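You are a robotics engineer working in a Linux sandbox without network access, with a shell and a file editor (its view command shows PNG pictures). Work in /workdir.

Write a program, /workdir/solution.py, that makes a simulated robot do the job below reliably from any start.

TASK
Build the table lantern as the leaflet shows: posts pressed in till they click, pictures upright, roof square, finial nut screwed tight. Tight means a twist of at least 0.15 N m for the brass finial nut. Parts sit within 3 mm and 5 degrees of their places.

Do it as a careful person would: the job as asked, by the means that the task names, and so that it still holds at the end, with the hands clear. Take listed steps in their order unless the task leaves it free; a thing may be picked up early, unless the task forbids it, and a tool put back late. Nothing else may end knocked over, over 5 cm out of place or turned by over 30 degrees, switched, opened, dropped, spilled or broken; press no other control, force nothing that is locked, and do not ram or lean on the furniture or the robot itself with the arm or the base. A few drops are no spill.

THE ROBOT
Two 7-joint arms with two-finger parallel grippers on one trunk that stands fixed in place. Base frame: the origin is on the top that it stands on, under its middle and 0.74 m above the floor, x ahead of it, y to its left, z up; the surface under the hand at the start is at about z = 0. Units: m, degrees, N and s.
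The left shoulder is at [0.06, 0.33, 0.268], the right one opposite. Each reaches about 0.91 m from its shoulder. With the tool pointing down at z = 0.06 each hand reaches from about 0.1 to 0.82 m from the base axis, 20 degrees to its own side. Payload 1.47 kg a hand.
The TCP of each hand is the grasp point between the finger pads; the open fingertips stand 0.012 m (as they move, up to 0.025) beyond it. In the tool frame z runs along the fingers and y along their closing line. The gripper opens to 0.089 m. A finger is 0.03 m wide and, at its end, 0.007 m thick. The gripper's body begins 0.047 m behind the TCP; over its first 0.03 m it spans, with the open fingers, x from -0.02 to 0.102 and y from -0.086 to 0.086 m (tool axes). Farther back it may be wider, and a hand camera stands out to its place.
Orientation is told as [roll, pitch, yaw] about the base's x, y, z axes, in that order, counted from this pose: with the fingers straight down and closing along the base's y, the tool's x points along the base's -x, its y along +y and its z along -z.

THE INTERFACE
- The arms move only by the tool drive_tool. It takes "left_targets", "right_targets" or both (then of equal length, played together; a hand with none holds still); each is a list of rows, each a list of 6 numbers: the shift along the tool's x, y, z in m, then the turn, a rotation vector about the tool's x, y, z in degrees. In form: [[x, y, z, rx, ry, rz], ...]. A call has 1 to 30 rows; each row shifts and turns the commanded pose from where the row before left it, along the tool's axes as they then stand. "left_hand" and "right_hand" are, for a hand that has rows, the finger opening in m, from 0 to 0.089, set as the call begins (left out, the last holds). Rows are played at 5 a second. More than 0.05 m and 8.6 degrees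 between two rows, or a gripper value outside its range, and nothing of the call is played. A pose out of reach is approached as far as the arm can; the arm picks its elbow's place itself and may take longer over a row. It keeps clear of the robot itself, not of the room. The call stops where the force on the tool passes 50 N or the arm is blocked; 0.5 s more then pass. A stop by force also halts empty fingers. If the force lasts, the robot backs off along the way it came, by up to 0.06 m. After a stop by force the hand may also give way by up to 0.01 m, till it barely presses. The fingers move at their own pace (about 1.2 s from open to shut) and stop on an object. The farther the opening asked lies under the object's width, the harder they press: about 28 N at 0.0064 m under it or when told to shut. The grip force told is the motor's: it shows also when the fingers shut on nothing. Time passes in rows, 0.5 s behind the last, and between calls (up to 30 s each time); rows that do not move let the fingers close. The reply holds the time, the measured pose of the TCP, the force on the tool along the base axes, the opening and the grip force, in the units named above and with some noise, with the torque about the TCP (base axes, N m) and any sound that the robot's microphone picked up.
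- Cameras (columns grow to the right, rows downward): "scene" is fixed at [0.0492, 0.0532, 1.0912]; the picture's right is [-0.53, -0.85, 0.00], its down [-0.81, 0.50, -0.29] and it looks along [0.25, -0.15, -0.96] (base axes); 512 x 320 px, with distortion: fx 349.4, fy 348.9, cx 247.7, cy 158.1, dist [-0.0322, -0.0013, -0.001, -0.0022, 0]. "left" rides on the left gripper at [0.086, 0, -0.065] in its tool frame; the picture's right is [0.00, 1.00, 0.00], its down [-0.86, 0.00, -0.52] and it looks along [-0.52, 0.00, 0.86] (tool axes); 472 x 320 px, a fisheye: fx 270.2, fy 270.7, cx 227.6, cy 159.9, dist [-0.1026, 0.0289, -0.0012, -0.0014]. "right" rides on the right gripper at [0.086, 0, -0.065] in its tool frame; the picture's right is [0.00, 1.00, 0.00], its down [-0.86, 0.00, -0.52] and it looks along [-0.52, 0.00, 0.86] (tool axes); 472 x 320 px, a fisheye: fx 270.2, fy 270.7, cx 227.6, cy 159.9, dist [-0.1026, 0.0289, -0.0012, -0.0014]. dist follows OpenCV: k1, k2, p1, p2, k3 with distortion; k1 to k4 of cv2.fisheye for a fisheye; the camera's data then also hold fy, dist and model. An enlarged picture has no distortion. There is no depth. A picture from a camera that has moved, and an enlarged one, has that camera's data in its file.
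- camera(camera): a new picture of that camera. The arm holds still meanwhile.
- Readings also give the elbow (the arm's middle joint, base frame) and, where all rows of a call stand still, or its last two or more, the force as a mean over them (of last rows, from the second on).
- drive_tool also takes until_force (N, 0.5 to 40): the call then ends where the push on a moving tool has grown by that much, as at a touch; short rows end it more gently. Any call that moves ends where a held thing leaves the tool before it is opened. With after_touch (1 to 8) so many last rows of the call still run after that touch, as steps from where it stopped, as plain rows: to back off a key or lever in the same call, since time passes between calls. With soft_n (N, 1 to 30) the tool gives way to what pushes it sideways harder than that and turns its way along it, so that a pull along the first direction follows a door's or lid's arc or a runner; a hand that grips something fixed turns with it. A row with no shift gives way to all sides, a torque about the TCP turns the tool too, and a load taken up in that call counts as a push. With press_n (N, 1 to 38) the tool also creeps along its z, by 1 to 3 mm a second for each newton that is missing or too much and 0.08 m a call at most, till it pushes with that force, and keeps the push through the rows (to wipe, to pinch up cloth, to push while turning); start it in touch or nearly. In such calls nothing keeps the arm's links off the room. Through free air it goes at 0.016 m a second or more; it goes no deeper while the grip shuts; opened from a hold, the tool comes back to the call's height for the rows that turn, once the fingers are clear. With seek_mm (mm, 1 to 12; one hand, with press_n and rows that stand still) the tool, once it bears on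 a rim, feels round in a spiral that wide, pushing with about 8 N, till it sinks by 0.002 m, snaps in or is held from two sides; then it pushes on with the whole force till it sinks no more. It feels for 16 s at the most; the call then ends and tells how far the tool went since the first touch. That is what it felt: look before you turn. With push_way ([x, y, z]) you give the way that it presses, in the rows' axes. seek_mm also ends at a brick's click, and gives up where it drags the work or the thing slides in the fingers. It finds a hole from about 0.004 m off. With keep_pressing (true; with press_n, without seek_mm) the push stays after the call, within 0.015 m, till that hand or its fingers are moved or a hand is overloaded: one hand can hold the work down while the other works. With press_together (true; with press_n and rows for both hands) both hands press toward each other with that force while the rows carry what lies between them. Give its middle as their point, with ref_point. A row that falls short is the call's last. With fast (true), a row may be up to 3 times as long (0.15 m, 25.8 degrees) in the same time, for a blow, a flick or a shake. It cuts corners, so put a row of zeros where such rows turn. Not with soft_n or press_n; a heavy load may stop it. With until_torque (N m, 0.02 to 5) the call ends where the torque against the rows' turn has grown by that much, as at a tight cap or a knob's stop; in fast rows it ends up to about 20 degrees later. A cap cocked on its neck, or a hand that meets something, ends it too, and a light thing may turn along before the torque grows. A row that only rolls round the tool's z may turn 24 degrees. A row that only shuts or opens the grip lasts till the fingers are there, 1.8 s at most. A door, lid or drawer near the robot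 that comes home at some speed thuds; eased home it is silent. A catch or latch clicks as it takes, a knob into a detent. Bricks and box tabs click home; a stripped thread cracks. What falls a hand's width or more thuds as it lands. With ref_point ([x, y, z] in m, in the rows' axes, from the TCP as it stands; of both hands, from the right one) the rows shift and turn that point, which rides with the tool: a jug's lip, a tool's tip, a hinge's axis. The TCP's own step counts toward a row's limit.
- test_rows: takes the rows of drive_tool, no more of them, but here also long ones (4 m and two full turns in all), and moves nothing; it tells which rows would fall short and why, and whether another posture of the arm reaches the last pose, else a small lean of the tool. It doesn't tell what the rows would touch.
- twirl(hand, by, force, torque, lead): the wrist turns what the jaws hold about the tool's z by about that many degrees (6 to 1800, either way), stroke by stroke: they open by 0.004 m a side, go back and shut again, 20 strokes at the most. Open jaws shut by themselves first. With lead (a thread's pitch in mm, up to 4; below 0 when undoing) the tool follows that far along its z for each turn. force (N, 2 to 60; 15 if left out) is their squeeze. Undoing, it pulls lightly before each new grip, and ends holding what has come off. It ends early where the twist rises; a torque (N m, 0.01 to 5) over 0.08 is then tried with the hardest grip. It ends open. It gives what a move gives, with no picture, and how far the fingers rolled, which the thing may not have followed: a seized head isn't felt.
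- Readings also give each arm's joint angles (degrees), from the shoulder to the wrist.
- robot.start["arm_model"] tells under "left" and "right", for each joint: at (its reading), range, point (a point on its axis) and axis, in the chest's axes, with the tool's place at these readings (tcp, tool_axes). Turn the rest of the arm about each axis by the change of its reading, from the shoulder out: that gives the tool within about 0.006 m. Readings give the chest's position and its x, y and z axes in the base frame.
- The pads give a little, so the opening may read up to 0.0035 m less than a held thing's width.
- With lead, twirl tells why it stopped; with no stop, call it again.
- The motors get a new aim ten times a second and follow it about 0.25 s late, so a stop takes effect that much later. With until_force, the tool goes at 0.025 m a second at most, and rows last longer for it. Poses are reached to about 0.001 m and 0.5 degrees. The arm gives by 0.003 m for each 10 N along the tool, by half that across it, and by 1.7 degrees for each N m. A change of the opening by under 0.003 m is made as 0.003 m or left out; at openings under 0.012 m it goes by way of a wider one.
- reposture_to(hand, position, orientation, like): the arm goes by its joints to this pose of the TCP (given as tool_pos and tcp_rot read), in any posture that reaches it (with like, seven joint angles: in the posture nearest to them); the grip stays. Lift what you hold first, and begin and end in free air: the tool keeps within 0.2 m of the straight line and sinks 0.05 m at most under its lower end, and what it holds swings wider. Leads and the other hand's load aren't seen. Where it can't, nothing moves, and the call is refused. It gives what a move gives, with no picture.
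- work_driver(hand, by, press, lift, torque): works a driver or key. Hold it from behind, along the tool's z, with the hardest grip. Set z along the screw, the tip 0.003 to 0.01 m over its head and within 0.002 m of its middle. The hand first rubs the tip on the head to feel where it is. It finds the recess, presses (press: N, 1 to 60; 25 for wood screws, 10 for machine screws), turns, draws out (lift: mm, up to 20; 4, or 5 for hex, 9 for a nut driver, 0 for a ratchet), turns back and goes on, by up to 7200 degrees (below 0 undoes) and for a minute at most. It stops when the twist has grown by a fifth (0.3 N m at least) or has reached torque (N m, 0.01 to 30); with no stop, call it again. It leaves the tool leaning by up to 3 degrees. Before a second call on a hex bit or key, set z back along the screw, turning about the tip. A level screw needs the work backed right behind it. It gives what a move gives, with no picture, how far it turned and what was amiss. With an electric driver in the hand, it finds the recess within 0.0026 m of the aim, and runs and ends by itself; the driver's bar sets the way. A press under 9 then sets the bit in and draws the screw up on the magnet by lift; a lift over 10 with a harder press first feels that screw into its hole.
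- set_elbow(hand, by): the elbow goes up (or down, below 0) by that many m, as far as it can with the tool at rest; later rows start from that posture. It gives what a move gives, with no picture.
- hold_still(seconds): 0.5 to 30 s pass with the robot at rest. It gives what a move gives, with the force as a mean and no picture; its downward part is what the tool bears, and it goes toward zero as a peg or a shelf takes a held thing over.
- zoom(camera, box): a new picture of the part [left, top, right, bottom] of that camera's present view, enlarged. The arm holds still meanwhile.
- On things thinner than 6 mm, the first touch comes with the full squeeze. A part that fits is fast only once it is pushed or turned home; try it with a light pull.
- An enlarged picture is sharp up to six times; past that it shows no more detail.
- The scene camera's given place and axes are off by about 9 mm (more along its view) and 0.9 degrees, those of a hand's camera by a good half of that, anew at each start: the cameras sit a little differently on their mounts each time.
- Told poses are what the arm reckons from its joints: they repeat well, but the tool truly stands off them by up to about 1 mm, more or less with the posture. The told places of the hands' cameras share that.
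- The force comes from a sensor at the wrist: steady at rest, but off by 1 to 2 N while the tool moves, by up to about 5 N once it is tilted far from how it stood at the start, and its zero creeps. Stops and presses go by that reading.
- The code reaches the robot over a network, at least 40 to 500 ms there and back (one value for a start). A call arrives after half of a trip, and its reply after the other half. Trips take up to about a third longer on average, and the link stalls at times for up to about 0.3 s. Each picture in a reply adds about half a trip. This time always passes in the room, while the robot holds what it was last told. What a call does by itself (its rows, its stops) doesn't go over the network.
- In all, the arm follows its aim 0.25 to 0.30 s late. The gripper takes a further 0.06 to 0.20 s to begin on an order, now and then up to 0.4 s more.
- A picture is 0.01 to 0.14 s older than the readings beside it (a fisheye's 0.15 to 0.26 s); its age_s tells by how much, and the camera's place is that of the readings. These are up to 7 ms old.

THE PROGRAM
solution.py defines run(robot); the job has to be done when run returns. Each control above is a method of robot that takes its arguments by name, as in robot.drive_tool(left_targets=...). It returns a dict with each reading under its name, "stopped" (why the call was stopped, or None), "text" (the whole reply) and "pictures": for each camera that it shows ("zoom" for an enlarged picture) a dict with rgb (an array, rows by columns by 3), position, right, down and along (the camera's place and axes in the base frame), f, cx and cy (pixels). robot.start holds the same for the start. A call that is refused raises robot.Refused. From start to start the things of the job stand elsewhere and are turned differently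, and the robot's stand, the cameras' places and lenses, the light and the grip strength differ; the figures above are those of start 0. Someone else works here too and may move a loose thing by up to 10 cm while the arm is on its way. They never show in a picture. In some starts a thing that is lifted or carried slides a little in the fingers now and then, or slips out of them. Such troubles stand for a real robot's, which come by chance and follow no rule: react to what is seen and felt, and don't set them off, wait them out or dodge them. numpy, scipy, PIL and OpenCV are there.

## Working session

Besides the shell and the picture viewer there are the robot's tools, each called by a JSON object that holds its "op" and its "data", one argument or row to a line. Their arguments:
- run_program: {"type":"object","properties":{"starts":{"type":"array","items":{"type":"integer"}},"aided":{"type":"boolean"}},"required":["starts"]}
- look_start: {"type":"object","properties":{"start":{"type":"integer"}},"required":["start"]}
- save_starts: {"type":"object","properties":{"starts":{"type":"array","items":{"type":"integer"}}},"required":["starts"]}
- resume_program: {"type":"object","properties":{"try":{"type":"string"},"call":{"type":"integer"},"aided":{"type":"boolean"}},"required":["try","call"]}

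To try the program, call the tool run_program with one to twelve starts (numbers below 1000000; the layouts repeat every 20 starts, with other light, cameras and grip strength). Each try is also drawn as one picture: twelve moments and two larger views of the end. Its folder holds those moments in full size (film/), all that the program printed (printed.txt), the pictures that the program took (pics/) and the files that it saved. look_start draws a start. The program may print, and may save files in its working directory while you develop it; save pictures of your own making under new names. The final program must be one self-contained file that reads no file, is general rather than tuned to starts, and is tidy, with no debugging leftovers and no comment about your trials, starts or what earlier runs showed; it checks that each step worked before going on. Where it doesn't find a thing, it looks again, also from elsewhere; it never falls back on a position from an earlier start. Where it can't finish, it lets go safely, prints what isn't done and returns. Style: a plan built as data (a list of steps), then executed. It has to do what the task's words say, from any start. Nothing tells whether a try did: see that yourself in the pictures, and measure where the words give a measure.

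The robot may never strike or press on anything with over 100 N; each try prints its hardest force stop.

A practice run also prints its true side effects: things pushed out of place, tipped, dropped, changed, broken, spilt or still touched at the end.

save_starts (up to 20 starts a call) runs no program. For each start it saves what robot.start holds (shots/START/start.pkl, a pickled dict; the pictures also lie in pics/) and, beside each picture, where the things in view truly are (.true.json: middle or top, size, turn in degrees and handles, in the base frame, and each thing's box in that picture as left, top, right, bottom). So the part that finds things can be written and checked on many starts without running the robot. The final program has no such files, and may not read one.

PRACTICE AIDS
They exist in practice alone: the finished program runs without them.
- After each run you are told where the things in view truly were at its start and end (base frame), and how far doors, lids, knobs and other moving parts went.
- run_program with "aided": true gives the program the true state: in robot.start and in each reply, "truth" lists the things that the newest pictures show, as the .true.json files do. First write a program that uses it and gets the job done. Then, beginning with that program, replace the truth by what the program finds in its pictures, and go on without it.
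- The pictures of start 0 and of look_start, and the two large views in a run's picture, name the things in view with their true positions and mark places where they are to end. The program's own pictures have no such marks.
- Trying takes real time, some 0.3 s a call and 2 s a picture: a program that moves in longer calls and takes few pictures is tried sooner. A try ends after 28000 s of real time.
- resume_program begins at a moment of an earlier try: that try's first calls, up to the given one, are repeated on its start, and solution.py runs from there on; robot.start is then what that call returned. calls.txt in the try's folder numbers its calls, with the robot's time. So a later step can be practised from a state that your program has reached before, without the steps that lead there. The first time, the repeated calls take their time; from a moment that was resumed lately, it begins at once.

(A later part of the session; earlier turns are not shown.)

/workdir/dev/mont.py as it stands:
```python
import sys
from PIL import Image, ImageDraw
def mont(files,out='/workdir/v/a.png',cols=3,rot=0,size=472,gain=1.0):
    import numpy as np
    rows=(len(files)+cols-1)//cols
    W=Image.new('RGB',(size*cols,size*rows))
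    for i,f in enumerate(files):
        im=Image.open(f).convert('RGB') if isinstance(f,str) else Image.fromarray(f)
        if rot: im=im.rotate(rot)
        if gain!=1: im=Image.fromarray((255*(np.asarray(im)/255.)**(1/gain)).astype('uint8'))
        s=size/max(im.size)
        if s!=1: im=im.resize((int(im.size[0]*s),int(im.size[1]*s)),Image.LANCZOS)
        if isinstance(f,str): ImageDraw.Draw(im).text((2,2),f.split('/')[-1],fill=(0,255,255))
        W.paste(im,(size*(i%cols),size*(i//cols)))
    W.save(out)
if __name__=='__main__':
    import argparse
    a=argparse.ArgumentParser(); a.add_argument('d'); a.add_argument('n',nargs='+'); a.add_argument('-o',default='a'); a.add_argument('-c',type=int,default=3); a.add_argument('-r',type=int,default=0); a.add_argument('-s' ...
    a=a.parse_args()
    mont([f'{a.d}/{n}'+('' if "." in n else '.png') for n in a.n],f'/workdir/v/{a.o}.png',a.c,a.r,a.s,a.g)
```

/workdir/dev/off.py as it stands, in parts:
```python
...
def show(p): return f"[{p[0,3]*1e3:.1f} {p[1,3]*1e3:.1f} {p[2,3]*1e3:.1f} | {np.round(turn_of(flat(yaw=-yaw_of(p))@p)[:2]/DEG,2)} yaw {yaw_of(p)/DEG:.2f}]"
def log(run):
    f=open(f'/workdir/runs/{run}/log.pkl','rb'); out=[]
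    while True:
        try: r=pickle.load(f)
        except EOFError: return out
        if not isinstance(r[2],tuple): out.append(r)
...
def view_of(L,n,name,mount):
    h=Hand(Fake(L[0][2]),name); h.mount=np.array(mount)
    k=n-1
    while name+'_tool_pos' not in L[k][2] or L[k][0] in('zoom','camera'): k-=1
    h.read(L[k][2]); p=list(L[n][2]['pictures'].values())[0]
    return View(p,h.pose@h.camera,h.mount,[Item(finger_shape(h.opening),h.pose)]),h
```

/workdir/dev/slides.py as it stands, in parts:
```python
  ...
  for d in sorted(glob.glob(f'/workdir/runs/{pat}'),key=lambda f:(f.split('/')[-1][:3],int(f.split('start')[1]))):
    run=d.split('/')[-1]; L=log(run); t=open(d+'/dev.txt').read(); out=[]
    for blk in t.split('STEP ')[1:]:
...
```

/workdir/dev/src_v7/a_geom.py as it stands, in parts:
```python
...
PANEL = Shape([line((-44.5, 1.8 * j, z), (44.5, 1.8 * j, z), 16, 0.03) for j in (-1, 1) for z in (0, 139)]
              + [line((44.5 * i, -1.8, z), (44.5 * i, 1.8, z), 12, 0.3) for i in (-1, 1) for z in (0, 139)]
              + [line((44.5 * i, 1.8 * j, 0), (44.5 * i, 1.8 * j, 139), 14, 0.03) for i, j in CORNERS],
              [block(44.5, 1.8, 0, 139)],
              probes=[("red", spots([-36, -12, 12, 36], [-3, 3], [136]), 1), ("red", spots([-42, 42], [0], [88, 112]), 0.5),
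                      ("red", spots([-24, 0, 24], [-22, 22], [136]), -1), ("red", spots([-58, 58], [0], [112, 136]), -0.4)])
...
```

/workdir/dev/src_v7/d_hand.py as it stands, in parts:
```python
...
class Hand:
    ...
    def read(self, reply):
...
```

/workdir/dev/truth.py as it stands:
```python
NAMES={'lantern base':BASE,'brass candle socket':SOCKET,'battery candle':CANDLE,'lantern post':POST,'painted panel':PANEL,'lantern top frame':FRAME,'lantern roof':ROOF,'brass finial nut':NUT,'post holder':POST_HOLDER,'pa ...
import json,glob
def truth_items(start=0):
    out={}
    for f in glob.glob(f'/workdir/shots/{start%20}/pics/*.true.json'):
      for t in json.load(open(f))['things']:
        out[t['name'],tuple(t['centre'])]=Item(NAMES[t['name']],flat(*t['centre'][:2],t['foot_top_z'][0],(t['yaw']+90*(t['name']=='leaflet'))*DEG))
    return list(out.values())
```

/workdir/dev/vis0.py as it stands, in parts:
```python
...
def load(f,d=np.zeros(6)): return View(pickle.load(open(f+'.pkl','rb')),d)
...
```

View /workdir/runs/028_start77/film.png

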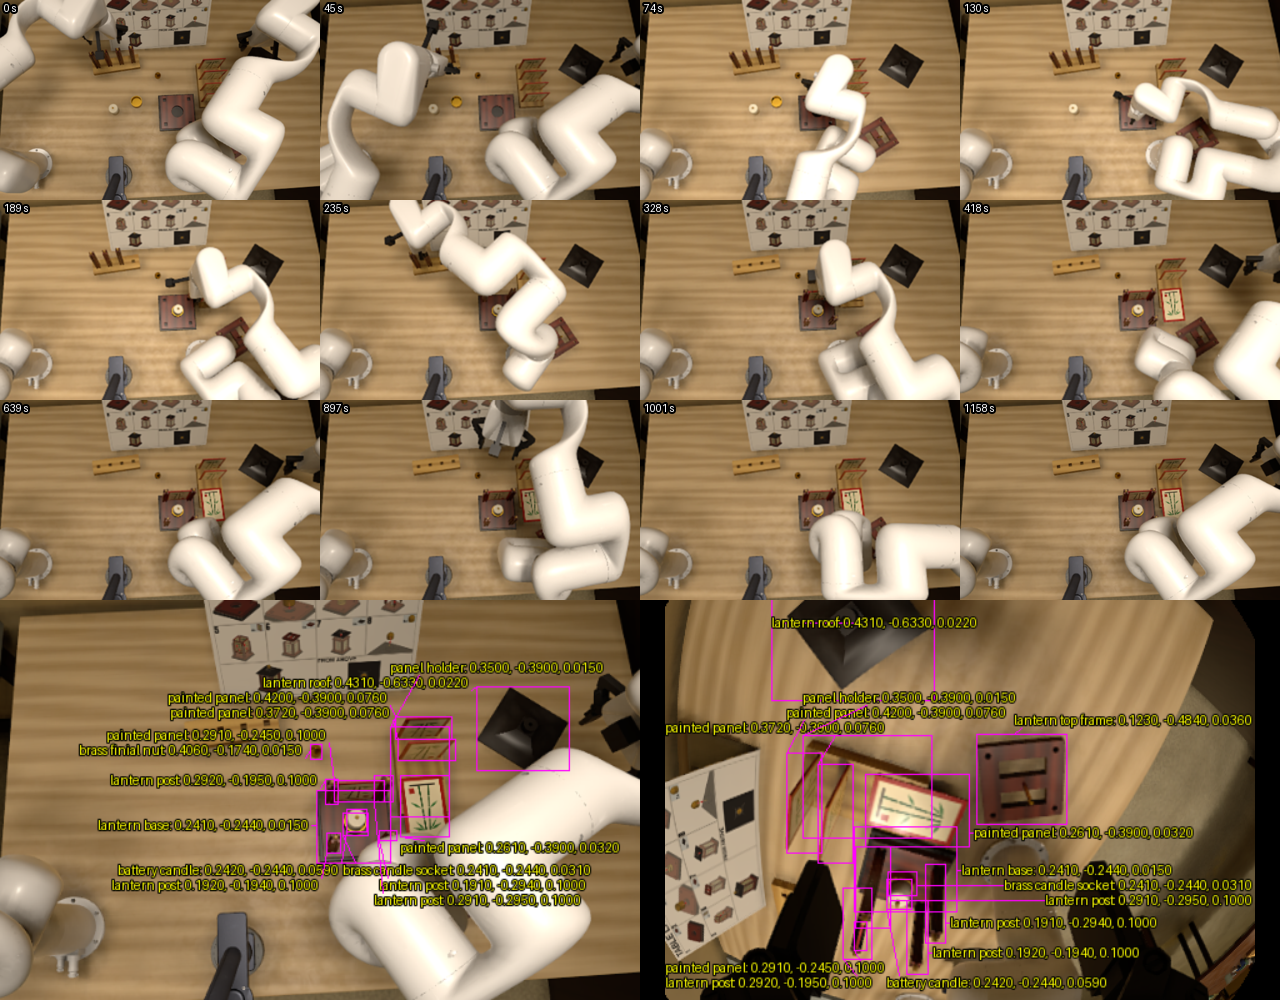

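```bash
cd /workdir && cat dev/slides.py; for f in runs/02*_start*/dev.txt; do awk -v f=$f '/^STEP/{s=$0} /left the tool|slipped out|did not close/{print f, s, substr($0,1,110)}' $f; done | sed 's#runs/##; s#/dev.txt##'
```

```text
"""true slide of each part between grasp and in-hand look"""
exec(open('/workdir/dev/off.py').read())
import re; exec(open('/workdir/dev/truth.py').read())
TN={v:k for k,v in NAMES.items()}
for pat in sys.argv[1:]:
  for d in sorted(glob.glob(f'/workdir/runs/{pat}'),key=lambda f:(f.split('/')[-1][:3],int(f.split('start')[1]))):
    run=d.split('/')[-1]; L=log(run); t=open(d+'/dev.txt').read(); out=[]
    for blk in t.split('STEP ')[1:]:
        name=blk.split('\n')[0]; step=next(s for s in PLAN if s.name==name); lines=blk.split('\n')
        k=next((i for i,l in enumerate(lines) if 'in hand moved' in l),None)
        if 'left the tool' in blk: out.append(name[:3]+':OUT')
        if k is None: continue
        n=int(lines[k-1].split()[1]); h=L[n][1]['camera']; view,hand=view_of(L,n,h,np.zeros(6))
        c=[x for x in L[n][2].get('truth',[]) if x['name']==TN[step.kind.shape] and np.hypot(*(x['centre'][:2]-hand.pose[:2,3]))<.03]
        if not c: out.append(name[:3]+':?'); continue
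        c=max(c,key=lambda x:x['centre'][2])
        dz=(hand.pose[2,3]-step.kind.grip-(c['centre'][2]-c['size'][2]/2))*1e3
        out.append(f"{name[:3]}:{dz:.0f}"+(f"/t{c['tilt']}" if c['tilt']>1 else ''))
    print(run,' '.join(out))
020_start0 STEP finial nut   #257 525s drive r23  p=[245.1,159.5,300.6] r=[-0.1,0.4,-80.6] F=[-0.7,0.2,-0.4] T=[-0.04,-0.1,-0.01] o=0.0 g
020_start6 STEP top frame top frame: the fingers did not close on the frame
020_start8 STEP socket socket: the fingers did not close on the socket
022_start22 STEP roof   #273 677s drive r23  p=[564.0,-433.4,293.5] r=[0.2,0.0,-126.1] F=[-0.5,0.0,1.1] T=[0.03,-0.05,-0.02] o=0.0 g
022_start22 STEP roof   #311 768s drive r28  p=[544.3,-334.4,328.2] r=[0.0,0.2,151.6] F=[-0.1,0.0,0.2] T=[0.01,0.0,-0.01] o=0.0 g=22
023_start29 STEP socket   #59 130s drive l4  p=[394.3,245.2,70.1] r=[-0.2,0.2,75.0] F=[0.3,0.0,0.1] T=[0.0,0.05,0.0] o=30.7 g=0.9 J=[-
023_start35 STEP socket socket: the fingers did not close on the socket
024_start40 STEP top frame   #245 444s drive r26  p=[192.9,-490.5,188.4] r=[-0.1,0.3,98.6] F=[-0.2,0.4,-0.1] T=[-0.06,-0.04,-0.01] o=0.0 
024_start40 STEP top frame   #294 566s drive r26  p=[269.4,-448.1,262.9] r=[-0.1,0.0,-141.7] F=[-0.4,0.7,0.2] T=[-0.1,-0.06,0.0] o=0.0 g=
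024_start40 STEP roof   #361 709s drive r30  p=[456.9,-537.0,177.4] r=[0.1,-0.1,71.1] F=[0.1,0.4,-0.5] T=[-0.07,0.02,-0.01] o=0.0 g=
024_start49 STEP roof   #273 591s drive r29  p=[562.2,-549.8,92.4] r=[0.2,0.2,161.8] F=[-0.7,0.1,0.4] T=[0.0,-0.09,0.01] o=0.0 g=22.
024_start52 STEP panel 1   #168 290s drive r29  p=[253.5,-411.3,300.1] r=[2.0,0.1,104.6] F=[0.0,-0.3,0.0] T=[0.05,-0.01,-0.01] o=0.0 g=
024_start56 STEP socket socket: the fingers did not close on the socket
027_start45 STEP top frame   #328 753s drive r15  p=[193.0,-461.6,278.2] r=[0.0,-14.4,-172.1] F=[-0.3,0.2,-0.2] T=[-0.04,-0.06,0.02] o=0.
028_start70 STEP top frame   #243 414s drive r27  p=[314.5,-399.8,261.7] r=[0.5,0.3,121.4] F=[0.0,-0.2,-0.4] T=[0.04,0.01,0.0] o=0.0 g=16
028_start70 STEP roof roof: the fingers did not close on the roof
028_start77 STEP panel 2   #196 344s drive r21  p=[323.6,-390.4,283.8] r=[-1.9,0.0,90.1] F=[-0.4,0.5,-0.1] T=[-0.05,-0.04,0.0] o=0.0 g=
```

```bash
cd /workdir && python3 dev/slides.py 2>&1 | tail -50; ls runs | tail -60 | tr '\n' ' '
```

```text
020_start0 020_start17 020_start2 020_start3 020_start4 020_start6 020_start7 020_start8 021_start0 021_start1 021_start14 021_start19 021_start4 021_start6 022_start20 022_start22 022_start23 022_start27 022_start29 022_start30 022_start31 022_start32 022_start33 022_start35 022_start36 022_start37 023_start21 023_start23 023_start29 023_start32 023_start33 023_start35 023_start36 023_start38 024_start40 024_start43 024_start49 024_start52 024_start53 024_start55 024_start56 024_start58 025_start52 026_start53 027_start41 027_start44 027_start45 027_start46 027_start48 027_start54 027_start57 027_start59 028_start60 028_start64 028_start68 028_start70 028_start72 028_start73 028_start75 028_start77 
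```

```bash
cd /workdir && python3 dev/slides.py '024_*' '027_*' '028_*' 2>&1 | tail -50; awk '/STEP panel 1/,/STEP panel 2/' runs/024_start52/dev.txt | cut -c1-260 | head -50
```

```text
024_start40 soc:0 can:-1 pos:0 pos:-1 pos:0 pos:-0 pan:6 pan:5 pan:-1 pan:0 top:OUT top:1 roo:OUT roo:-0 fin:2/t15
024_start43 soc:-1 can:1 pos:-1 pos:0 pos:-1 pos:7 pan:-1 pan:-1 pan:0 pan:-0 top:-1 roo:0 fin:-1
024_start49 soc:1 can:-1 pos:0 pos:10 pos:-1 pos:1 pan:0 pan:-0 pan:-0 pan:3 top:-0 roo:OUT roo:1 fin:-0
024_start52 soc:-0 can:2 pos:-0 pos:1 pos:0 pos:-0 pan:OUT pan:18 pan:-1 pan:-0 pan:0 top:1 roo:0 fin:-0
024_start53 soc:-1 can:1 pos:-0 pos:-0 pos:0 pos:-1 pan:-0 pan:-0 pan:-0 pan:-0 top:1 roo:-0 fin:3/t15
024_start55 soc:-0 can:-0 pos:0 pos:1 pos:-1 pos:0 pan:0 pan:0 pan:1 pan:2/t15 top:1 roo:0 fin:2/t15
024_start56 soc:-0 can:0 pos:-0 pos:0 pos:-1 pos:0 pan:0 pan:-0 pan:0 pan:-0 top:-0 roo:-1 fin:-1
024_start58 soc:-0 can:0 pos:-0 pos:0 pos:-1 pos:-2 pan:-0 pan:0 pan:-0 pan:-0 top:-0 roo:0 fin:-0
027_start41 soc:2/t15
027_start44 soc:1
027_start45 soc:-1 can:-1 pos:2 pos:1 pos:2 pos:-2 pan:-0 pan:-1 pan:-1 pan:-1 top:OUT top:4/t15 roo:0
027_start46 soc:0
027_start48 soc:0 can:5/t15 pos:-1 pos:-0 pos:1
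027_start54 soc:-1
027_start57 soc:0
027_start59 soc:0 can:0 pos:2 pos:0 pos:-0 pos:20/t3 pan:9 pan:0 pan:3 pan:0 top:3/t15 roo:1 fin:1
028_start60 soc:0 can:1 pos:1 pos:-0 pos:-1 pos:-1 pan:0 pan:-0 pan:-1 pan:0 top:-0 roo:1 fin:2/t15
028_start64 soc:0 can:1 pos:-0 pos:1 pos:1 pos:2 pan:0 pan:0 pan:0 pan:-0 top:0 roo:-0 fin:0
028_start68 soc:0 can:1 pos:0 pos:-1 pos:0 pos:-0 pan:16 pan:0 pan:-0 pan:0 top:3/t15 roo:0 fin:-0
028_start70 soc:0 can:5/t14 pos:-0 pos:-0 pos:0 pos:1 pan:1 pan:0 pan:7 pan:-0 top:OUT top:1 roo:4 fin:-0
028_start72 soc:-0 can:-1 pos:-0 pos:-0 pos:1 pos:-0 pan:0 pan:-0 pan:-0 pan:-1 top:-0 roo:-0 fin:-1
028_start73 soc:-1 can:-1 pos:-1 pos:-0 pos:1 pos:1 pan:6 pan:0 pan:6 pan:-1 top:1 roo:1 fin:2/t15
028_start75 soc:-1 can:1 pos:0 pos:-0 pos:1 pos:-0 pan:0 pan:-0 pan:-0 pan:-1 top:-0 roo:-1
028_start77 soc:0 can:-1 pos:-1 pos:-0 pos:-0 pos:2 pan:0 pan:OUT
STEP panel 1
  #157 273s drive r2 right_hand=0.024 p=[339.1,-161.9,263.1] r=[0.0,0.2,-111.7] F=[0.1,-0.4,0.2] T=[0.07,0.0,0.0] o=24.0 g=0.2 J=[21,-30,8,139,4,71,-42] 
    chose right [252.3 -411.9 132.9 | [ 1.8 -0. ] yaw 105.0] lean 0 polar [2.1000e-01 2.3188e+02] room 7.7 cost 19.9
  #159 279s drive r23 right_hand=0.024 p=[298.3,-399.1,218.5] r=[1.4,0.1,105.1] F=[0.1,-0.3,0.2] T=[0.04,0.02,0.0] o=24.0 g=0.0 J=[-25,-46,8,155,5,71,54] 
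  #161 281s drive r5  p=[255.6,-410.8,219.6] r=[1.9,0.1,105.1] F=[0.1,-0.5,0.2] T=[0.08,0.01,-0.01] o=24.0 g=0.1 J=[-27,-55,5,159,2,77,50] 
    fit 160 PANEL [250.1 -412.5 6.0 | [2.1 0. ] yaw 104.6] d=[-0.1 -2.4  0.1] [ 0.3 -0.  -0.4] score 0.98 n 165
  #163 282s drive r2  p=[255.8,-410.8,179.6] r=[2.2,-0.1,104.6] F=[0.0,-0.5,0.3] T=[0.07,-0.01,-0.01] o=24.0 g=0.1 J=[-27,-53,5,165,3,70,51] 
  #164 285s drive r3 until_force=6 p=[254.6,-410.9,132.8] r=[2.2,-0.1,104.7] F=[-0.2,-0.4,0.3] T=[0.06,-0.03,0.0] o=24.0 g=0.1 J=[-26,-50,6,172,4,60,51] 
  #165 287s drive r2 right_hand=0.0 p=[254.4,-410.9,132.7] r=[2.3,-0.1,104.7] F=[-0.6,-0.7,0.2] T=[0.06,0.08,0.03] o=3.5 g=25.6 J=[-26,-50,6,172,4,60,51] 
  #166 288s drive r4  p=[254.4,-411.2,162.7] r=[2.1,0.0,104.6] F=[-0.1,-0.5,-0.2] T=[0.07,-0.03,-0.01] o=3.5 g=24.9 J=[-27,-53,5,168,3,66,50] 
  #168 290s drive r29  p=[253.5,-411.3,300.1] r=[2.0,0.1,104.6] F=[0.0,-0.3,0.0] T=[0.05,-0.01,-0.01] o=0.0 g=21.3 J=[-28,-54,4,146,2,89,50] stopped in row 5 (right hand): the held thing left the tool; the commanded pose is now the measured one
panel 1: the right hand did not get where it was sent
=== state r168 at call 168
  #169 292s hold_ r0 seconds=1.5 p=[253.8,-411.4,300.1] r=[2.2,0.0,104.6] F=[0.0,-0.5,0.1] T=[0.08,-0.01,-0.01] o=0.0 g=21.2 J=[-28,-53,4,146,2,90,50] 
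  #170 294s drive r7  p=[272.3,-583.1,380.6] r=[0.2,0.0,109.8] F=[-0.1,-0.6,0.3] T=[0.1,-0.02,0.0] o=0.0 g=21.6 J=[-30,-28,-14,118,-7,90,28] 
  #172 301s drive r30 right_hand=0.089 p=[382.8,-183.9,408.4] r=[0.0,18.6,-29.4] F=[0.0,-0.4,0.3] T=[0.05,-0.02,-0.02] o=88.8 g=0.0 J=[35,-12,-17,99,10,105,-130] 
  #173 303s drive r5 right_hand=0.089 p=[369.8,-156.3,408.8] r=[0.1,19.8,-14.6] F=[-0.1,-0.6,0.2] T=[0.08,-0.03,-0.05] o=88.8 g=0.0 J=[38,-9,-16,96,10,109,-140] 
  #176 307s drive r16 right_hand=0.089 p=[267.9,-429.8,409.4] r=[-0.2,20.0,-108.4] F=[0.3,-0.5,0.1] T=[0.06,0.04,0.02] o=88.8 g=0.0 J=[0,-47,-24,123,2,102,-88] 
  #179 311s drive r13 right_hand=0.089 p=[314.3,-213.8,410.0] r=[-0.1,20.1,-179.1] F=[0.0,-0.6,0.1] T=[0.08,0.0,0.04] o=88.8 g=0.0 J=[-22,-62,24,132,24,87,-4] 
  #182 314s drive r12 right_hand=0.089 p=[415.1,-473.8,409.7] r=[0.3,20.1,-168.3] F=[0.1,-0.5,0.2] T=[0.07,0.01,0.03] o=88.8 g=0.1 J=[-28,-30,-1,121,13,74,-42] 
  #184 316s drive r6  p=[272.0,-582.7,380.8] r=[-0.2,-0.1,163.6] F=[0.1,-0.5,0.4] T=[0.07,0.01,0.0] o=88.8 g=0.1 J=[-42,-28,-6,118,-3,90,-31] 
  #186 323s drive l27 left_hand=0.089 p=[360.7,37.6,407.2] r=[0.3,20.1,0.9] F=[0.3,0.3,-0.4] T=[-0.04,0.07,0.03] o=88.8 g=0.0 J=[-24,10,69,82,5,109,-133] 
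  #189 326s drive l14 left_hand=0.089 p=[261.3,304.1,408.4] r=[0.0,19.9,78.8] F=[0.3,-0.2,0.7] T=[0.06,0.04,0.0] o=88.8 g=0.1 J=[-54,-49,17,123,28,120,-134] 
  #192 332s drive l15 left_hand=0.089 p=[294.9,-1.5,407.4] r=[-0.1,19.7,164.3] F=[-0.3,0.3,0.7] T=[-0.03,-0.01,0.01] o=88.8 g=0.0 J=[-16,-49,47,115,30,82,11] 
  #195 335s drive l10 left_hand=0.089 p=[338.6,234.8,408.9] r=[0.1,20.0,155.7] F=[-0.2,0.4,0.6] T=[-0.05,0.0,0.0] o=88.8 g=0.0 J=[-12,-53,14,132,20,82,-25] 
    find BASE+SOCK+CAND+POST 1 1.48 [273.0 -189.1 -0.0 | [0. 0.] yaw 67.9] moved 0
    find LEAFLET 1 1.69 [619.9 -207.9 0.0 | [0. 0.] yaw 1.8] moved 4
    find PANEL 4 1.68 [318.1 -394.2 0.0 | [0. 0.] yaw 104.7] moved 0
    find POST_HOLDER 1 0.96 [449.9 6.0 0.0 | [0. 0.] yaw -89.8] moved 0
    find FRAME 1 1.79 [109.1 -564.6 0.0 | [0. 0.] yaw -58.4] moved 0
    find ROOF 1 1.59 [388.0 -628.9 0.0 | [0. 0.] yaw -52.1] moved 1
    find NUT 1 1.64 [264.8 -36.0 0.0 | [0. 0.] yaw 0.0] moved 1
    strays ['[240.0 -412.0 0.0 | [0. 0.] yaw -82.1]', '[-12.0 -544.0 0.0 | [0. 0.] yaw -133.6]', '[212.0 576.0 0.0 | [0. 0.] yaw 0.0]']
  #197 357s drive l11  p=[272.3,583.1,381.6] r=[-0.1,0.2,-135.6] F=[0.2,0.1,0.1] T=[-0.02,0.02,0.01] o=88.8 g=0.0 J=[-46,-28,-3,118,-2,90,-4] 
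  #199 361s drive r14 right_hand=0.089 p=[260.8,-365.7,308.8] r=[0.0,-0.3,-114.3] F=[0.1,-0.5,0.2] T=[0.08,0.0,0.0] o=88.8 g=0.1 J=[-12,-56,2,146,1,90,-77] 
  #202 365s drive r14 right_hand=0.089 p=[289.1,-425.3,310.1] r=[0.1,-0.1,165.6] F=[0.1,-0.4,0.2] T=[0.07,0.02,0.0] o=88.8 g=0.0 J=[-40,-48,12,141,8,86,-19] 
  #205 368s drive r14 right_hand=0.089 p=[235.6,-462.8,309.2] r=[-0.1,-0.1,85.7] F=[0.2,-0.3,0.1] T=[0.04,0.02,0.0] o=88.8 g=0.1 J=[-68,-56,18,143,15,92,37] 
    locate 200 [249.3 -413.6 5.3 | [-2.4  0.4] yaw 104.6] tilt 2 score 0.94 n 272 cpu 11
  #207 382s drive r2 right_hand=0.024 p=[235.6,-462.7,309.1] r=[-0.1,-0.1,85.8] F=[0.3,-0.5,0.2] T=[0.08,0.05,0.0] o=23.5 g=0.1 J=[-68,-56,18,143,15,92,37] 
    chose right [244.0 -414.0 132.2 | [ 2.4 -0.4] yaw -75.4] lean 0 polar [ 0.2  50.81] room 12.1 cost 19.5
  #209 389s drive r30 right_hand=0.024 p=[283.8,-402.5,220.2] r=[2.4,-0.4,-75.4] F=[0.0,-0.5,0.0] T=[0.08,-0.01,0.0] o=23.5 g=0.0 J=[-4,-54,-12,159,-10,72,-113] 
  #211 391s drive r5  p=[240.0,-414.5,218.7] r=[2.4,-0.4,-75.5] F=[0.2,-0.7,0.2] T=[0.11,0.03,0.0] o=23.5 g=0.2 J=[-7,-65,-14,163,-12,79,-116] 
    fit 210 PANEL [249.9 -413.2 5.4 | [-3.1  0.4] yaw 104.7] d=[0.2 0.9 0. ] [-0.7 -0.   0. ] score 0.89 n 161
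  #213 393s drive r2  p=[240.4,-414.2,179.2] r=[3.0,-0.4,-75.4] F=[0.2,-0.6,0.2] T=[0.1,0.03,0.01] o=23.5 g=0.1 J=[-9,-66,-17,170,-15,73,-117] 
  #214 395s drive r3 until_force=6 p=[242.6,-413.5,132.0] r=[3.0,-0.5,-75.4] F=[0.2,-0.5,0.1] T=[0.08,0.03,0.01] o=23.5 g=0.1 J=[-10,-62,-20,176,-18,63,-116] 
  #215 397s drive r2 right_hand=0.0 p=[242.8,-414.0,132.1] r=[3.4,-0.3,-75.2] F=[1.9,0.8,0.1] T=[0.2,-0.14,0.12] o=3.5 g=25.3 J=[-10,-62,-20,176,-18,63,-117] 
  #216 399s drive r4  p=[242.5,-413.9,162.2] r=[3.0,-0.5,-75.4] F=[0.3,-0.6,-0.5] T=[0.07,0.03,0.0] o=3.5 g=25.0 J=[-10,-64,-17,172,-15,69,-117] 
  #218 403s drive r16  p=[227.5,-169.8,343.7] r=[0.0,0.1,-112.0] F=[0.1,-0.7,0.0] T=[0.11,0.0,0.0] o=3.5 g=25.4 J=[-8,-58,26,135,23,100,-57] 
    fit 219 PANE [226.4 -168.5 198.8 | [0.  0.5] yaw -112.0] d=[  0.2  -1.5 -10. ] [-0.   0.4 -0. ] score 0.71 n 128
    in hand moved [ 0.7 -0.7 18. ] [0. 0. 0.]
```

```bash
cd /workdir && awk '/STEP roof/,/STEP finial/' runs/028_start70/dev.txt | cut -c1-260 | grep -v "hand=0.089" | head -50; cat dev/off.py dev/truth.py
```

```text
STEP roof
    chose right [455.3 -560.0 54.0 | [0. 0.] yaw -153.4] pen 0 polar [  0.46 123.16] room 1238.0 cost 23.5
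  #323 638s drive r23 right_hand=0.055 p=[454.8,-560.6,118.4] r=[0.1,-0.1,-153.4] F=[0.4,-0.4,0.0] T=[0.07,0.09,0.01] o=54.7 g=0.0 J=[-13,7,-18,129,3,45,-59] 
    fit 324 ROOF [455.6 -561.2 0.0 | [0. 0.] yaw 26.5] d=[-0.2 -1.2  0. ] [ 0.   0.  -0.1] score 0.86 n 103
  #325 640s drive r2  p=[455.7,-561.5,79.0] r=[0.1,-0.1,-153.4] F=[0.1,-0.1,0.3] T=[0.02,0.05,0.01] o=54.7 g=0.1 J=[-14,12,-17,130,5,39,-61] 
  #326 641s drive r2 until_force=6 p=[456.0,-561.2,54.2] r=[0.1,-0.1,-153.4] F=[0.1,-0.4,1.1] T=[0.07,0.05,0.01] o=54.7 g=0.1 J=[-14,15,-16,131,7,35,-62] 
  #327 643s drive r2 right_hand=0.0 p=[455.8,-561.2,54.0] r=[0.1,-0.1,-153.4] F=[0.3,-0.4,1.1] T=[0.07,0.07,0.01] o=0.0 g=15.6 J=[-14,15,-16,131,7,35,-62] 
  #328 645s drive r2 right_hand=0.055 p=[455.7,-561.2,54.0] r=[0.1,-0.1,-153.4] F=[0.2,-0.3,0.8] T=[0.06,0.06,0.01] o=54.4 g=0.0 J=[-14,15,-16,131,7,35,-62] 
roof: the fingers did not close on the roof
=== state r328 at call 328
  #329 649s drive r16  p=[271.8,-583.2,379.3] r=[-0.3,0.0,-173.2] F=[0.7,-0.3,0.5] T=[0.04,0.12,0.0] o=54.4 g=0.1 J=[-22,-30,-20,118,-10,91,-46] 
  #342 666s drive r5  p=[271.9,-583.3,380.1] r=[0.0,0.1,163.7] F=[0.1,-0.3,0.3] T=[0.05,0.05,0.01] o=88.4 g=0.1 J=[-52,-28,1,118,0,90,-34] 
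    find BASE+SOCK+CAND+POST+PANE+FRAM 1 1.48 [301.2 -116.8 0.0 | [0. 0.] yaw 91.0] moved 2
    find LEAFLET 1 1.71 [656.0 -198.0 0.0 | [0. 0.] yaw 0.0] moved 6
    find PANEL_HOLDER 1 0.85 [277.5 -273.2 0.0 | [0. 0.] yaw -90.8] moved 3
    find POST_HOLDER 1 0.98 [429.6 19.5 0.0 | [0. 0.] yaw 90.1] moved 1
    find ROOF 1 1.70 [466.8 -463.7 0.0 | [0. 0.] yaw 27.0] moved 97
    find NUT 1 1.32 [287.0 23.4 0.0 | [0. 0.] yaw 0.0] moved 2
  #356 698s drive l13  p=[271.7,582.9,380.6] r=[0.2,0.1,-135.6] F=[0.3,-0.4,0.4] T=[0.05,0.05,0.02] o=88.7 g=0.1 J=[-75,-30,17,118,9,90,-15] 
  #357 700s drive r2 right_hand=0.055 p=[272.4,-583.2,379.7] r=[0.1,0.0,163.8] F=[0.0,-0.1,0.4] T=[0.02,0.04,0.01] o=54.4 g=0.0 J=[-52,-28,1,118,0,89,-34] 
    chose right [466.8 -463.7 54.0 | [0. 0.] yaw -153.0] pen 0 polar [  0.43 134.85] room 44.5 cost 26.5
  #359 704s drive r15 right_hand=0.055 p=[467.0,-463.6,118.3] r=[0.0,-0.2,-153.1] F=[0.0,-0.8,0.2] T=[0.13,0.03,0.02] o=54.4 g=0.1 J=[-32,2,14,135,-1,44,-44] 
    fit 360 ROOF [467.7 -464.4 0.0 | [0. 0.] yaw 27.1] d=[ 0.5 -1.   0. ] [0.  0.  0.2] score 0.86 n 103
  #361 705s drive r2  p=[468.4,-464.2,78.8] r=[-0.1,0.1,-153.1] F=[0.1,-0.5,0.3] T=[0.09,0.05,0.02] o=54.4 g=0.0 J=[-32,7,13,136,-2,37,-43] 
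  #362 707s drive r2 until_force=6 p=[467.4,-464.5,54.0] r=[0.0,0.1,-153.1] F=[0.3,-0.4,0.0] T=[0.06,0.07,0.01] o=54.4 g=0.1 J=[-36,10,17,137,-5,33,-41] 
  #363 708s drive r2 right_hand=0.0 p=[467.5,-464.4,54.0] r=[0.0,0.2,-153.1] F=[0.6,-0.7,0.2] T=[0.11,0.07,-0.01] o=30.1 g=21.0 J=[-36,10,17,137,-5,33,-41] 
  #364 710s drive r4  p=[467.4,-464.2,83.8] r=[0.0,0.2,-153.1] F=[-0.1,-0.3,-1.2] T=[0.06,0.02,0.01] o=30.1 g=21.3 J=[-36,6,18,136,-3,38,-43] 
  #366 715s drive r22  p=[348.3,-172.0,330.0] r=[0.1,-0.1,-89.1] F=[-0.1,0.0,-0.8] T=[0.0,0.02,0.01] o=30.1 g=21.5 J=[-9,-34,28,127,15,84,-78] 
  #367 716s set_e r0 by=0.3 p=[348.4,-172.0,330.6] r=[0.1,-0.1,-89.1] F=[0.2,-0.2,-0.7] T=[0.05,0.06,0.01] o=30.1 g=21.0 J=[-4,-33,24,127,13,84,-75] right hand out of reach,approached as far as the arm can: row 1
  #368 717s drive r5  p=[302.6,-197.1,330.9] r=[0.1,-0.1,-89.1] F=[-0.1,0.1,-1.0] T=[0.0,0.03,0.01] o=30.1 g=20.7 J=[-1,-43,20,134,13,88,-78] 
    fit 369 ROOF [302.5 -197.0 272.6 | [ 0.1 -0.1] yaw -87.9] d=[-0.1 -0.2  3.7] [0.  0.  1.2] score 0.97 n 93
    in hand moved [ 0.1 -0.1  4.3] [-0.   0.  -1.2]
    fit 370 BASE+SOCK+CAND+POST+PANE+FRAM [300.6 -116.3 0.0 | [0. 0.] yaw 91.2] d=[0.5 0.6 0. ] [0.  0.  0.2] score 0.93 n 60
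  #371 720s drive r5  p=[300.0,-116.9,330.8] r=[-0.1,0.2,-89.6] F=[0.1,-0.5,-0.8] T=[0.08,0.05,0.01] o=30.1 g=21.4 J=[1,-37,29,128,17,86,-67] 
  #372 721s drive r3  p=[300.4,-117.2,306.1] r=[0.0,-0.2,-90.2] F=[-0.3,-0.2,-0.8] T=[0.04,-0.01,0.01] o=30.1 g=20.7 J=[1,-37,30,132,18,82,-66] 
  #373 723s drive r17 until_force=4 p=[300.7,-117.1,288.3] r=[0.0,-0.2,-90.1] F=[0.0,0.0,0.7] T=[0.0,0.08,0.02] o=30.1 g=20.9 J=[2,-37,31,135,18,79,-66] stopped in row 6 (right hand): FORCE
    touch [-0.8 0.0 44.0 | [0.  0.2] yaw -0.0]
  #374 724s drive r13 until_force=9 p=[300.5,-117.0,287.9] r=[0.0,-0.2,-90.1] F=[-0.2,-0.1,-0.9] T=[0.03,0.0,0.01] o=30.1 g=20.8 J=[2,-37,31,135,18,79,-66] stopped in row 3 (right hand): FORCE
    touch [-0.7 0.2 43.6 | [0.  0.2] yaw -0.0]
  #375 725s drive r2  p=[301.5,-117.0,291.1] r=[0.0,-0.2,-90.2] F=[-0.1,-0.2,-0.9] T=[0.04,0.01,0.01] o=30.1 g=21.2 J=[2,-37,30,134,18,79,-66] 
  #376 726s drive r14 until_force=4 p=[301.6,-117.0,286.0] r=[0.0,-0.2,-90.2] F=[-0.1,-0.3,-0.8] T=[0.05,0.02,0.02] o=30.1 g=21.0 J=[2,-37,30,135,18,78,-66] stopped in row 3 (right hand): FORCE
    touch [-0.7 -0.9 41.7 | [0.  0.2] yaw -0.1]
  #377 728s drive r13 until_force=9 p=[301.9,-116.7,258.4] r=[0.0,-0.2,-90.2] F=[-0.4,-0.3,-0.1] T=[0.03,0.01,0.02] o=30.1 g=20.8 J=[3,-36,32,139,18,74,-66] stopped in row 9 (right hand): FORCE
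    touch [-0.4 -1.2 14.1 | [0.  0.2] yaw -0.1]
  #378 729s drive r2  p=[299.8,-116.2,262.4] r=[0.0,-0.2,-90.2] F=[-0.2,0.0,-0.8] T=[0.01,0.01,0.02] o=30.1 g=21.0 J=[3,-37,31,139,19,74,-66] 
  #379 731s drive r8 until_force=4 p=[300.2,-115.8,242.4] r=[0.1,-0.2,-90.2] F=[-0.6,-0.1,0.9] T=[0.03,-0.06,0.01] o=30.1 g=20.7 J=[3,-36,32,142,19,71,-66] stopped in row 6 (right hand): FORCE
    touch [0.5 0.4 -1.9 | [-0.1  0.2] yaw -0.1]
  #380 732s drive r10 until_force=9 p=[300.2,-115.7,242.2] r=[0.1,-0.2,-90.2] F=[-0.3,-0.6,0.7] T=[0.01,-0.02,-0.02] o=30.1 g=20.8 J=[4,-36,32,142,19,71,-66] stopped in row 4 (right hand): FORCE
    touch [0.6 0.4 -2.1 | [-0.1  0.2] yaw -0.1]
  #381 734s drive r2 right_hand=0.055 p=[300.2,-115.7,242.2] r=[0.1,-0.2,-90.2] F=[0.0,-0.1,0.5] T=[0.02,0.03,0.01] o=55.6 g=0.0 J=[4,-36,32,142,19,71,-66] 
"""offline helpers: load the current source and logs"""
import glob,pickle,sys,json,os
sys.path.insert(0,'/workdir/dev')
exec(''.join(open(p).read() for p in sorted(glob.glob('/workdir/dev/src/[a-y]_*.py'))))
from mont import mont
def overlay(view, item, others=(), col=(0, 255, 0), im=None, k=1.5):
    if im is None: im = cv2.resize((255 * (view.rgb / 255.) ** 0.7).astype('uint8'), None, fx=k, fy=k, interpolation=cv2.INTER_CUBIC)
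    e = view.visible_edges(item, others)
    for u in view.project(carry(item.pose, e[:, :3])):
        cv2.circle(im, tuple(int(round((c * k + (k-1)/2) * 16)) for c in u), 18, col, -1, cv2.LINE_AA, 4)
    return im
def show(p): return f"[{p[0,3]*1e3:.1f} {p[1,3]*1e3:.1f} {p[2,3]*1e3:.1f} | {np.round(turn_of(flat(yaw=-yaw_of(p))@p)[:2]/DEG,2)} yaw {yaw_of(p)/DEG:.2f}]"
def log(run):
    f=open(f'/workdir/runs/{run}/log.pkl','rb'); out=[]
    while True:
        try: r=pickle.load(f)
        except EOFError: return out
        if not isinstance(r[2],tuple): out.append(r)
class Fake:
    def __init__(s,start): s.start=start
def view_of(L,n,name,mount):
    h=Hand(Fake(L[0][2]),name); h.mount=np.array(mount)
    k=n-1
    while name+'_tool_pos' not in L[k][2] or L[k][0] in('zoom','camera'): k-=1
    h.read(L[k][2]); p=list(L[n][2]['pictures'].values())[0]
    return View(p,h.pose@h.camera,h.mount,[Item(finger_shape(h.opening),h.pose)]),h
NAMES={'lantern base':BASE,'brass candle socket':SOCKET,'battery candle':CANDLE,'lantern post':POST,'painted panel':PANEL,'lantern top frame':FRAME,'lantern roof':ROOF,'brass finial nut':NUT,'post holder':POST_HOLDER,'panel holder':PANEL_HOLDER,'leaflet':LEAFLET}
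import json,glob
def truth_items(start=0):
    out={}
    for f in glob.glob(f'/workdir/shots/{start%20}/pics/*.true.json'):
      for t in json.load(open(f))['things']:
        out[t['name'],tuple(t['centre'])]=Item(NAMES[t['name']],flat(*t['centre'][:2],t['foot_top_z'][0],(t['yaw']+90*(t['name']=='leaflet'))*DEG))
    return list(out.values())
```

```bash
cd /workdir && awk '/STEP panel 3/,/STEP panel 4/' runs/028_start75/dev.txt | cut -c1-200 | grep -v "hand=0.089" | head -40; grep -h " g=" runs/028_start70/dev.txt | grep "hand=0.0 " | sed 's/.* o=/o=/' | cut -c1-20 | tr '\n' ' '; for f in runs/028_*/dev.txt; do grep -m1 "hand=0.0 " $f | sed 's/.* o=/o=/' | cut -c1-14; done; for f in runs/02*_start*/dev.txt; do grep -h "left the tool" $f | sed 's/.* p=\(\[[^]]*\]\).*stopped in row \([0-9]*\).*/\1 row \2/'; done
```

```text
STEP panel 3
    chose right [302.6 -261.1 133.0 | [-1.5 -0. ] yaw 105.5] pen 0 polar [2.5000e-01 2.7033e+02] room 12.0 cost 23.7
  #200 345s drive r30 right_hand=0.024 p=[336.2,-234.2,240.5] r=[-1.3,0.2,135.6] F=[0.4,-0.1,-0.2] T=[0.02,0.06,0.0] o=23.9 g=0.0 J=[-3,-40,18,148,13,70,51] 
  #201 347s drive r7 right_hand=0.024 p=[343.7,-249.6,221.2] r=[-1.2,0.2,105.7] F=[0.1,-0.3,0.2] T=[0.03,0.02,0.01] o=23.9 g=0.0 J=[-11,-40,23,150,16,67,76] 
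  #203 349s drive r5  p=[300.5,-261.4,220.0] r=[-1.6,0.2,105.6] F=[0.3,-0.2,0.2] T=[0.03,0.06,0.0] o=23.9 g=0.1 J=[-8,-51,20,156,16,72,74] 
    fit 202 PANEL [306.7 -261.8 6.0 | [-1.1  0. ] yaw 104.2] d=[-1.7 -1.4 -0. ] [ 0.4  0.  -1.3] score 0.41 n 165
panel 3: the panel is not where it was
=== state r204 at call 204
  #205 352s drive r13  p=[272.0,-582.9,380.4] r=[-0.3,0.2,110.0] F=[0.3,0.1,0.0] T=[-0.01,0.04,0.0] o=23.9 g=0.1 J=[-26,-30,-17,118,-8,90,29] 
  #219 374s drive r6  p=[272.1,-582.9,380.6] r=[0.0,-0.1,164.0] F=[0.6,-0.1,-0.2] T=[0.01,0.09,0.01] o=88.9 g=0.0 J=[-37,-28,-9,118,-4,90,-29] 
    find BASE+SOCK+CAND+POST+PANE 1 1.70 [256.2 -95.9 -0.0 | [0. 0.] yaw 88.9] moved 0
    find LEAFLET 1 1.72 [616.6 -119.5 0.0 | [0. 0.] yaw 5.0] moved 6
    find PANEL 3 1.45 [369.8 -242.8 0.0 | [0. 0.] yaw -74.9] moved 91
    find POST_HOLDER 1 0.93 [385.6 127.0 0.0 | [0. 0.] yaw -127.8] moved 1
    find FRAME 1 1.75 [235.7 -460.5 0.0 | [0. 0.] yaw 97.3] moved 0
    find ROOF 1 1.67 [447.0 -621.4 0.0 | [0. 0.] yaw -45.3] moved 0
    find NUT 1 1.54 [202.8 216.7 0.0 | [0. 0.] yaw 0.0] moved 2
  #233 412s drive l11  p=[272.5,583.3,379.8] r=[0.0,-0.1,-135.8] F=[0.7,0.0,-0.5] T=[0.01,0.09,0.0] o=88.9 g=0.1 J=[-61,-28,8,118,4,90,-10] 
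  #234 415s drive r2 right_hand=0.024 p=[272.1,-583.0,380.4] r=[0.0,-0.1,163.8] F=[0.8,-0.3,-0.3] T=[0.04,0.12,0.01] o=23.6 g=0.0 J=[-37,-28,-9,118,-4,90,-29] 
    chose right [348.8 -248.5 132.9 | [-0.7 -0. ] yaw 105.1] pen 0 polar [  0.3  270.61] room 10.3 cost 27.9
  #236 418s drive r14 right_hand=0.024 p=[391.0,-236.8,220.5] r=[-0.7,0.0,105.1] F=[0.4,-0.4,-0.1] T=[0.05,0.06,0.01] o=23.6 g=0.0 J=[-29,-33,40,141,22,66,71] 
  #238 420s drive r5  p=[347.6,-248.6,219.5] r=[-0.7,0.0,105.1] F=[0.4,-0.4,0.0] T=[0.06,0.06,0.01] o=23.6 g=0.0 J=[-26,-43,35,148,25,70,68] 
    fit 237 PANEL [352.5 -247.4 6.0 | [1.4 0. ] yaw -74.2] d=[-0.1  0.6 -0. ] [0.8 0.  0.6] score 0.87 n 166
  #240 422s drive r2  p=[348.1,-248.5,180.4] r=[-1.3,0.0,105.6] F=[0.1,0.2,0.0] T=[-0.02,0.02,0.0] o=23.6 g=0.1 J=[-25,-41,38,154,27,62,67] 
  #241 424s drive r3 until_force=6 p=[349.8,-248.3,132.6] r=[-1.3,0.0,105.6] F=[0.6,0.1,-0.2] T=[-0.02,0.08,0.01] o=23.6 g=0.1 J=[-26,-35,43,158,30,52,67] 
  #242 426s drive r2 right_hand=0.0 p=[349.2,-248.5,132.5] r=[-1.4,0.1,105.6] F=[0.6,0.0,0.1] T=[0.0,0.07,0.02] o=3.4 g=25.2 J=[-25,-35,43,158,30,52,67] 
  #243 427s drive r4  p=[349.7,-248.6,163.8] r=[-1.4,0.1,105.6] F=[0.5,0.0,-0.3] T=[-0.01,0.06,0.01] o=3.4 g=25.4 J=[-25,-39,39,155,28,58,67] 
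  #245 434s drive r30  p=[306.0,-96.8,344.2] r=[-0.2,0.1,-91.2] F=[0.5,-0.4,-0.4] T=[0.05,0.08,0.01] o=3.4 g=25.7 J=[18,-29,19,123,9,84,-55] 
  #246 435s drive r1  p=[306.0,-96.9,344.2] r=[-0.2,0.1,-91.2] F=[0.5,-0.4,-0.5] T=[0.06,0.07,0.01] o=3.4 g=25.1 J=[18,-29,19,123,9,84,-55] 
    fit 247 PANE [304.6 -97.4 217.8 | [-0.2 -0.2] yaw -91.2] d=[-0.1 -0.9  8.1] [ 0.  -0.3  0. ] score 0.85 n 126
    in hand moved [-0.6 -0.5 -0.1] [ 0.  0. -0.]
    fit 248 BASE+SOCK+CAND+POST+PANE [255.8 -95.9 -0.0 | [0. 0.] yaw 88.9] d=[ 0.   0.5 -0. ] [0. 0. 0.] score 0.78 n 330
  #249 437s drive r3  p=[305.8,-96.8,315.3] r=[0.2,-0.2,-90.7] F=[0.4,-0.3,-0.1] T=[0.04,0.06,0.01] o=3.4 g=25.0 J=[18,-29,20,128,9,80,-55] 
  #250 444s drive r30 until_force=4 p=[305.8,-96.4,165.4] r=[0.1,-0.2,-90.7] F=[0.6,0.1,-0.1] T=[-0.01,0.08,-0.01] o=3.4 g=25.3 J=[20,-23,23,148,11,53,-54] 
  #251 445s drive r6 until_force=4 p=[305.9,-96.3,156.7] r=[0.1,-0.2,-90.7] F=[0.0,-0.5,0.8] T=[0.05,0.05,0.02] o=3.4 g=25.0 J=[20,-22,24,149,11,51,-54] stopped in row 4 (right hand): FORCE
    touch [-0.7 0.1 0.3 | [-0.1  0.2] yaw 0.4]
  #252 446s drive r10 until_force=9 p=[306.5,-96.2,156.8] r=[0.1,-0.2,-90.7] F=[0.2,-0.5,1.2] T=[0.01,0.12,0.0] o=3.4 g=25.1 J=[20,-22,24,149,10,51,-54] stopped in row 4 (right hand): FORCE
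    touch [-0.6 -0.5 0.4 | [-0.1  0.2] yaw 0.4]
  #253 448s drive r2 right_hand=0.024 p=[306.5,-96.2,156.7] r=[0.1,-0.2,-90.7] F=[0.5,0.1,-0.1] T=[-0.02,0.08,0.01] o=23.9 g=0.1 J=[20,-22,24,149,10,51,-54] 
  #254 449s drive r6  p=[305.9,-96.5,248.9] r=[0.1,-0.2,-90.7] F=[0.4,-0.3,-0.2] T=[0.04,0.05,0.0] o=23.9 g=0.1 J=[20,-28,20,138,10,69,-55] 
o=45.2 g=20.4 J=[-20 o=36.7 g=20.8 J=[29, o=18.0 g=20.8 J=[36, o=18.0 g=21.1 J=[37, o=18.0 g=21.0 J=[38, o=18.0 g=20.8 J=[39, o=3.6 g=18.5 J=[14,- o=3.6 g=18.3 J=[-18, o=3.6 g=18.4 J=[-1,- o=3.6 g=18.5 J=[2,-7 o=5.9 g=20.7 J=[-40, o=5.9 g=20.2 J=[-38, o=0.0 g=15.6 J=[-14, o=30.1 g=21.0 J=[-36 o=25.6 g=20.7 J=[40, o=46.1 g=24.9 
o=44.5 g=27.1 
o=46.1 g=26.8 
o=45.2 g=20.4 
o=46.0 g=25.3 
o=45.6 g=27.0 
o=46.0 g=27.1 
o=45.5 g=26.9 
[245.1,159.5,300.6] row 11
[564.0,-433.4,293.5] row 8
[544.3,-334.4,328.2] row 12
[394.3,245.2,70.1] row 4
[192.9,-490.5,188.4] row 5
[269.4,-448.1,262.9] row 12
[456.9,-537.0,177.4] row 4
[562.2,-549.8,92.4] row 1
[253.5,-411.3,300.1] row 5
[193.0,-461.6,278.2] row 8
[314.5,-399.8,261.7] row 15
[323.6,-390.4,283.8] row 5
```

```bash
cd /workdir && cat dev/mont.py; cat > /tmp/a.py <<'EOF'
exec(open('/workdir/dev/off.py').read())
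import re
L=log('028_start75'); t=open('/workdir/runs/028_start75/dev.txt').read()
print([l for l in t.split('\n') if l.startswith('CAL') or 'find PANEL' in l])
st=pickle.load(open('/workdir/runs/028_start75/states/s8.pkl','rb'))
m=st['hands'][0]['mount']
ims=[]
for n in (202,204):
    v,h=view_of(L,n,'right',m)
    for x in L[n][2]['truth']:
        if 'panel' in x['name']: print(n,x['name'],x['centre'],x['yaw'],x.get('tilt'))
    ims.append(cv2.resize((255*(v.rgb/255.)**.7).astype('uint8'),None,fx=1.3,fy=1.3))
print([ (s,show(p)) for s,p in st['lots']['panels']])
ims.append(cv2.imread('/workdir/runs/028_start75/fits/202.jpg')[...,::-1])
H=max(i.shape[0] for i in ims); cv2.imwrite('/workdir/v/a.png',np.hstack([np.pad(i,((0,H-i.shape[0]),(0,0),(0,0))) for i in ims])[...,::-1])
EOF
python3 /tmp/a.py
```

```text
import sys
from PIL import Image, ImageDraw
def mont(files,out='/workdir/v/a.png',cols=3,rot=0,size=472,gain=1.0):
    import numpy as np
    rows=(len(files)+cols-1)//cols
    W=Image.new('RGB',(size*cols,size*rows))
    for i,f in enumerate(files):
        im=Image.open(f).convert('RGB') if isinstance(f,str) else Image.fromarray(f)
        if rot: im=im.rotate(rot)
        if gain!=1: im=Image.fromarray((255*(np.asarray(im)/255.)**(1/gain)).astype('uint8'))
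        s=size/max(im.size)
        if s!=1: im=im.resize((int(im.size[0]*s),int(im.size[1]*s)),Image.LANCZOS)
        if isinstance(f,str): ImageDraw.Draw(im).text((2,2),f.split('/')[-1],fill=(0,255,255))
        W.paste(im,(size*(i%cols),size*(i//cols)))
    W.save(out)
if __name__=='__main__':
    import argparse
    a=argparse.ArgumentParser(); a.add_argument('d'); a.add_argument('n',nargs='+'); a.add_argument('-o',default='a'); a.add_argument('-c',type=int,default=3); a.add_argument('-r',type=int,default=0); a.add_argument('-s',type=int,default=472); a.add_argument('-g',type=float,default=1)
    a=a.parse_args()
    mont([f'{a.d}/{n}'+('' if "." in n else '.png') for n in a.n],f'/workdir/v/{a.o}.png',a.c,a.r,a.s,a.g)
['CAL left [-3.71 -2.42 -3.94] [-0.39  0.24  0.  ] [257.2 -96.5 0.0 | [0. 0.] yaw 88.7]', 'CAL right [ 3.57 -0.42 -4.  ] [ 0.01  0.36 -0.29] [256.1 -96.0 0.0 | [0. 0.] yaw 89.0]', '    find PANEL 5 1.63 [281.6 -267.0 0.0 | [0. 0.] yaw 105.5] moved 388', '    find PANEL 3 1.45 [369.8 -242.8 0.0 | [0. 0.] yaw -74.9] moved 91']
202 painted panel [0.207, -0.095, 0.1] -91.0 0
202 painted panel [0.255, -0.145, 0.1] -1.0 0
202 painted panel [0.304, -0.261, 0.076] -74.0 2
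202 painted panel [0.35, -0.248, 0.076] -74.0 2
202 panel holder [0.283, -0.267, 0.015] -74.0 0
204 painted panel [0.207, -0.095, 0.1] -91.0 0
204 painted panel [0.255, -0.145, 0.1] -1.0 0
204 painted panel [0.304, -0.261, 0.076] -74.0 2
204 painted panel [0.35, -0.248, 0.076] -74.0 2
204 panel holder [0.283, -0.267, 0.015] -74.0 0
[('PANEL_HOLDER', '[281.6 -267.0 0.0 | [0. 0.] yaw 105.52]'), ('PANEL', '[350.1 -247.9 6.0 | [-0.52 -0.  ] yaw 105.52]'), ('PANEL', '[305.7 -260.2 6.0 | [-1.48 -0.  ] yaw 105.52]')]
```

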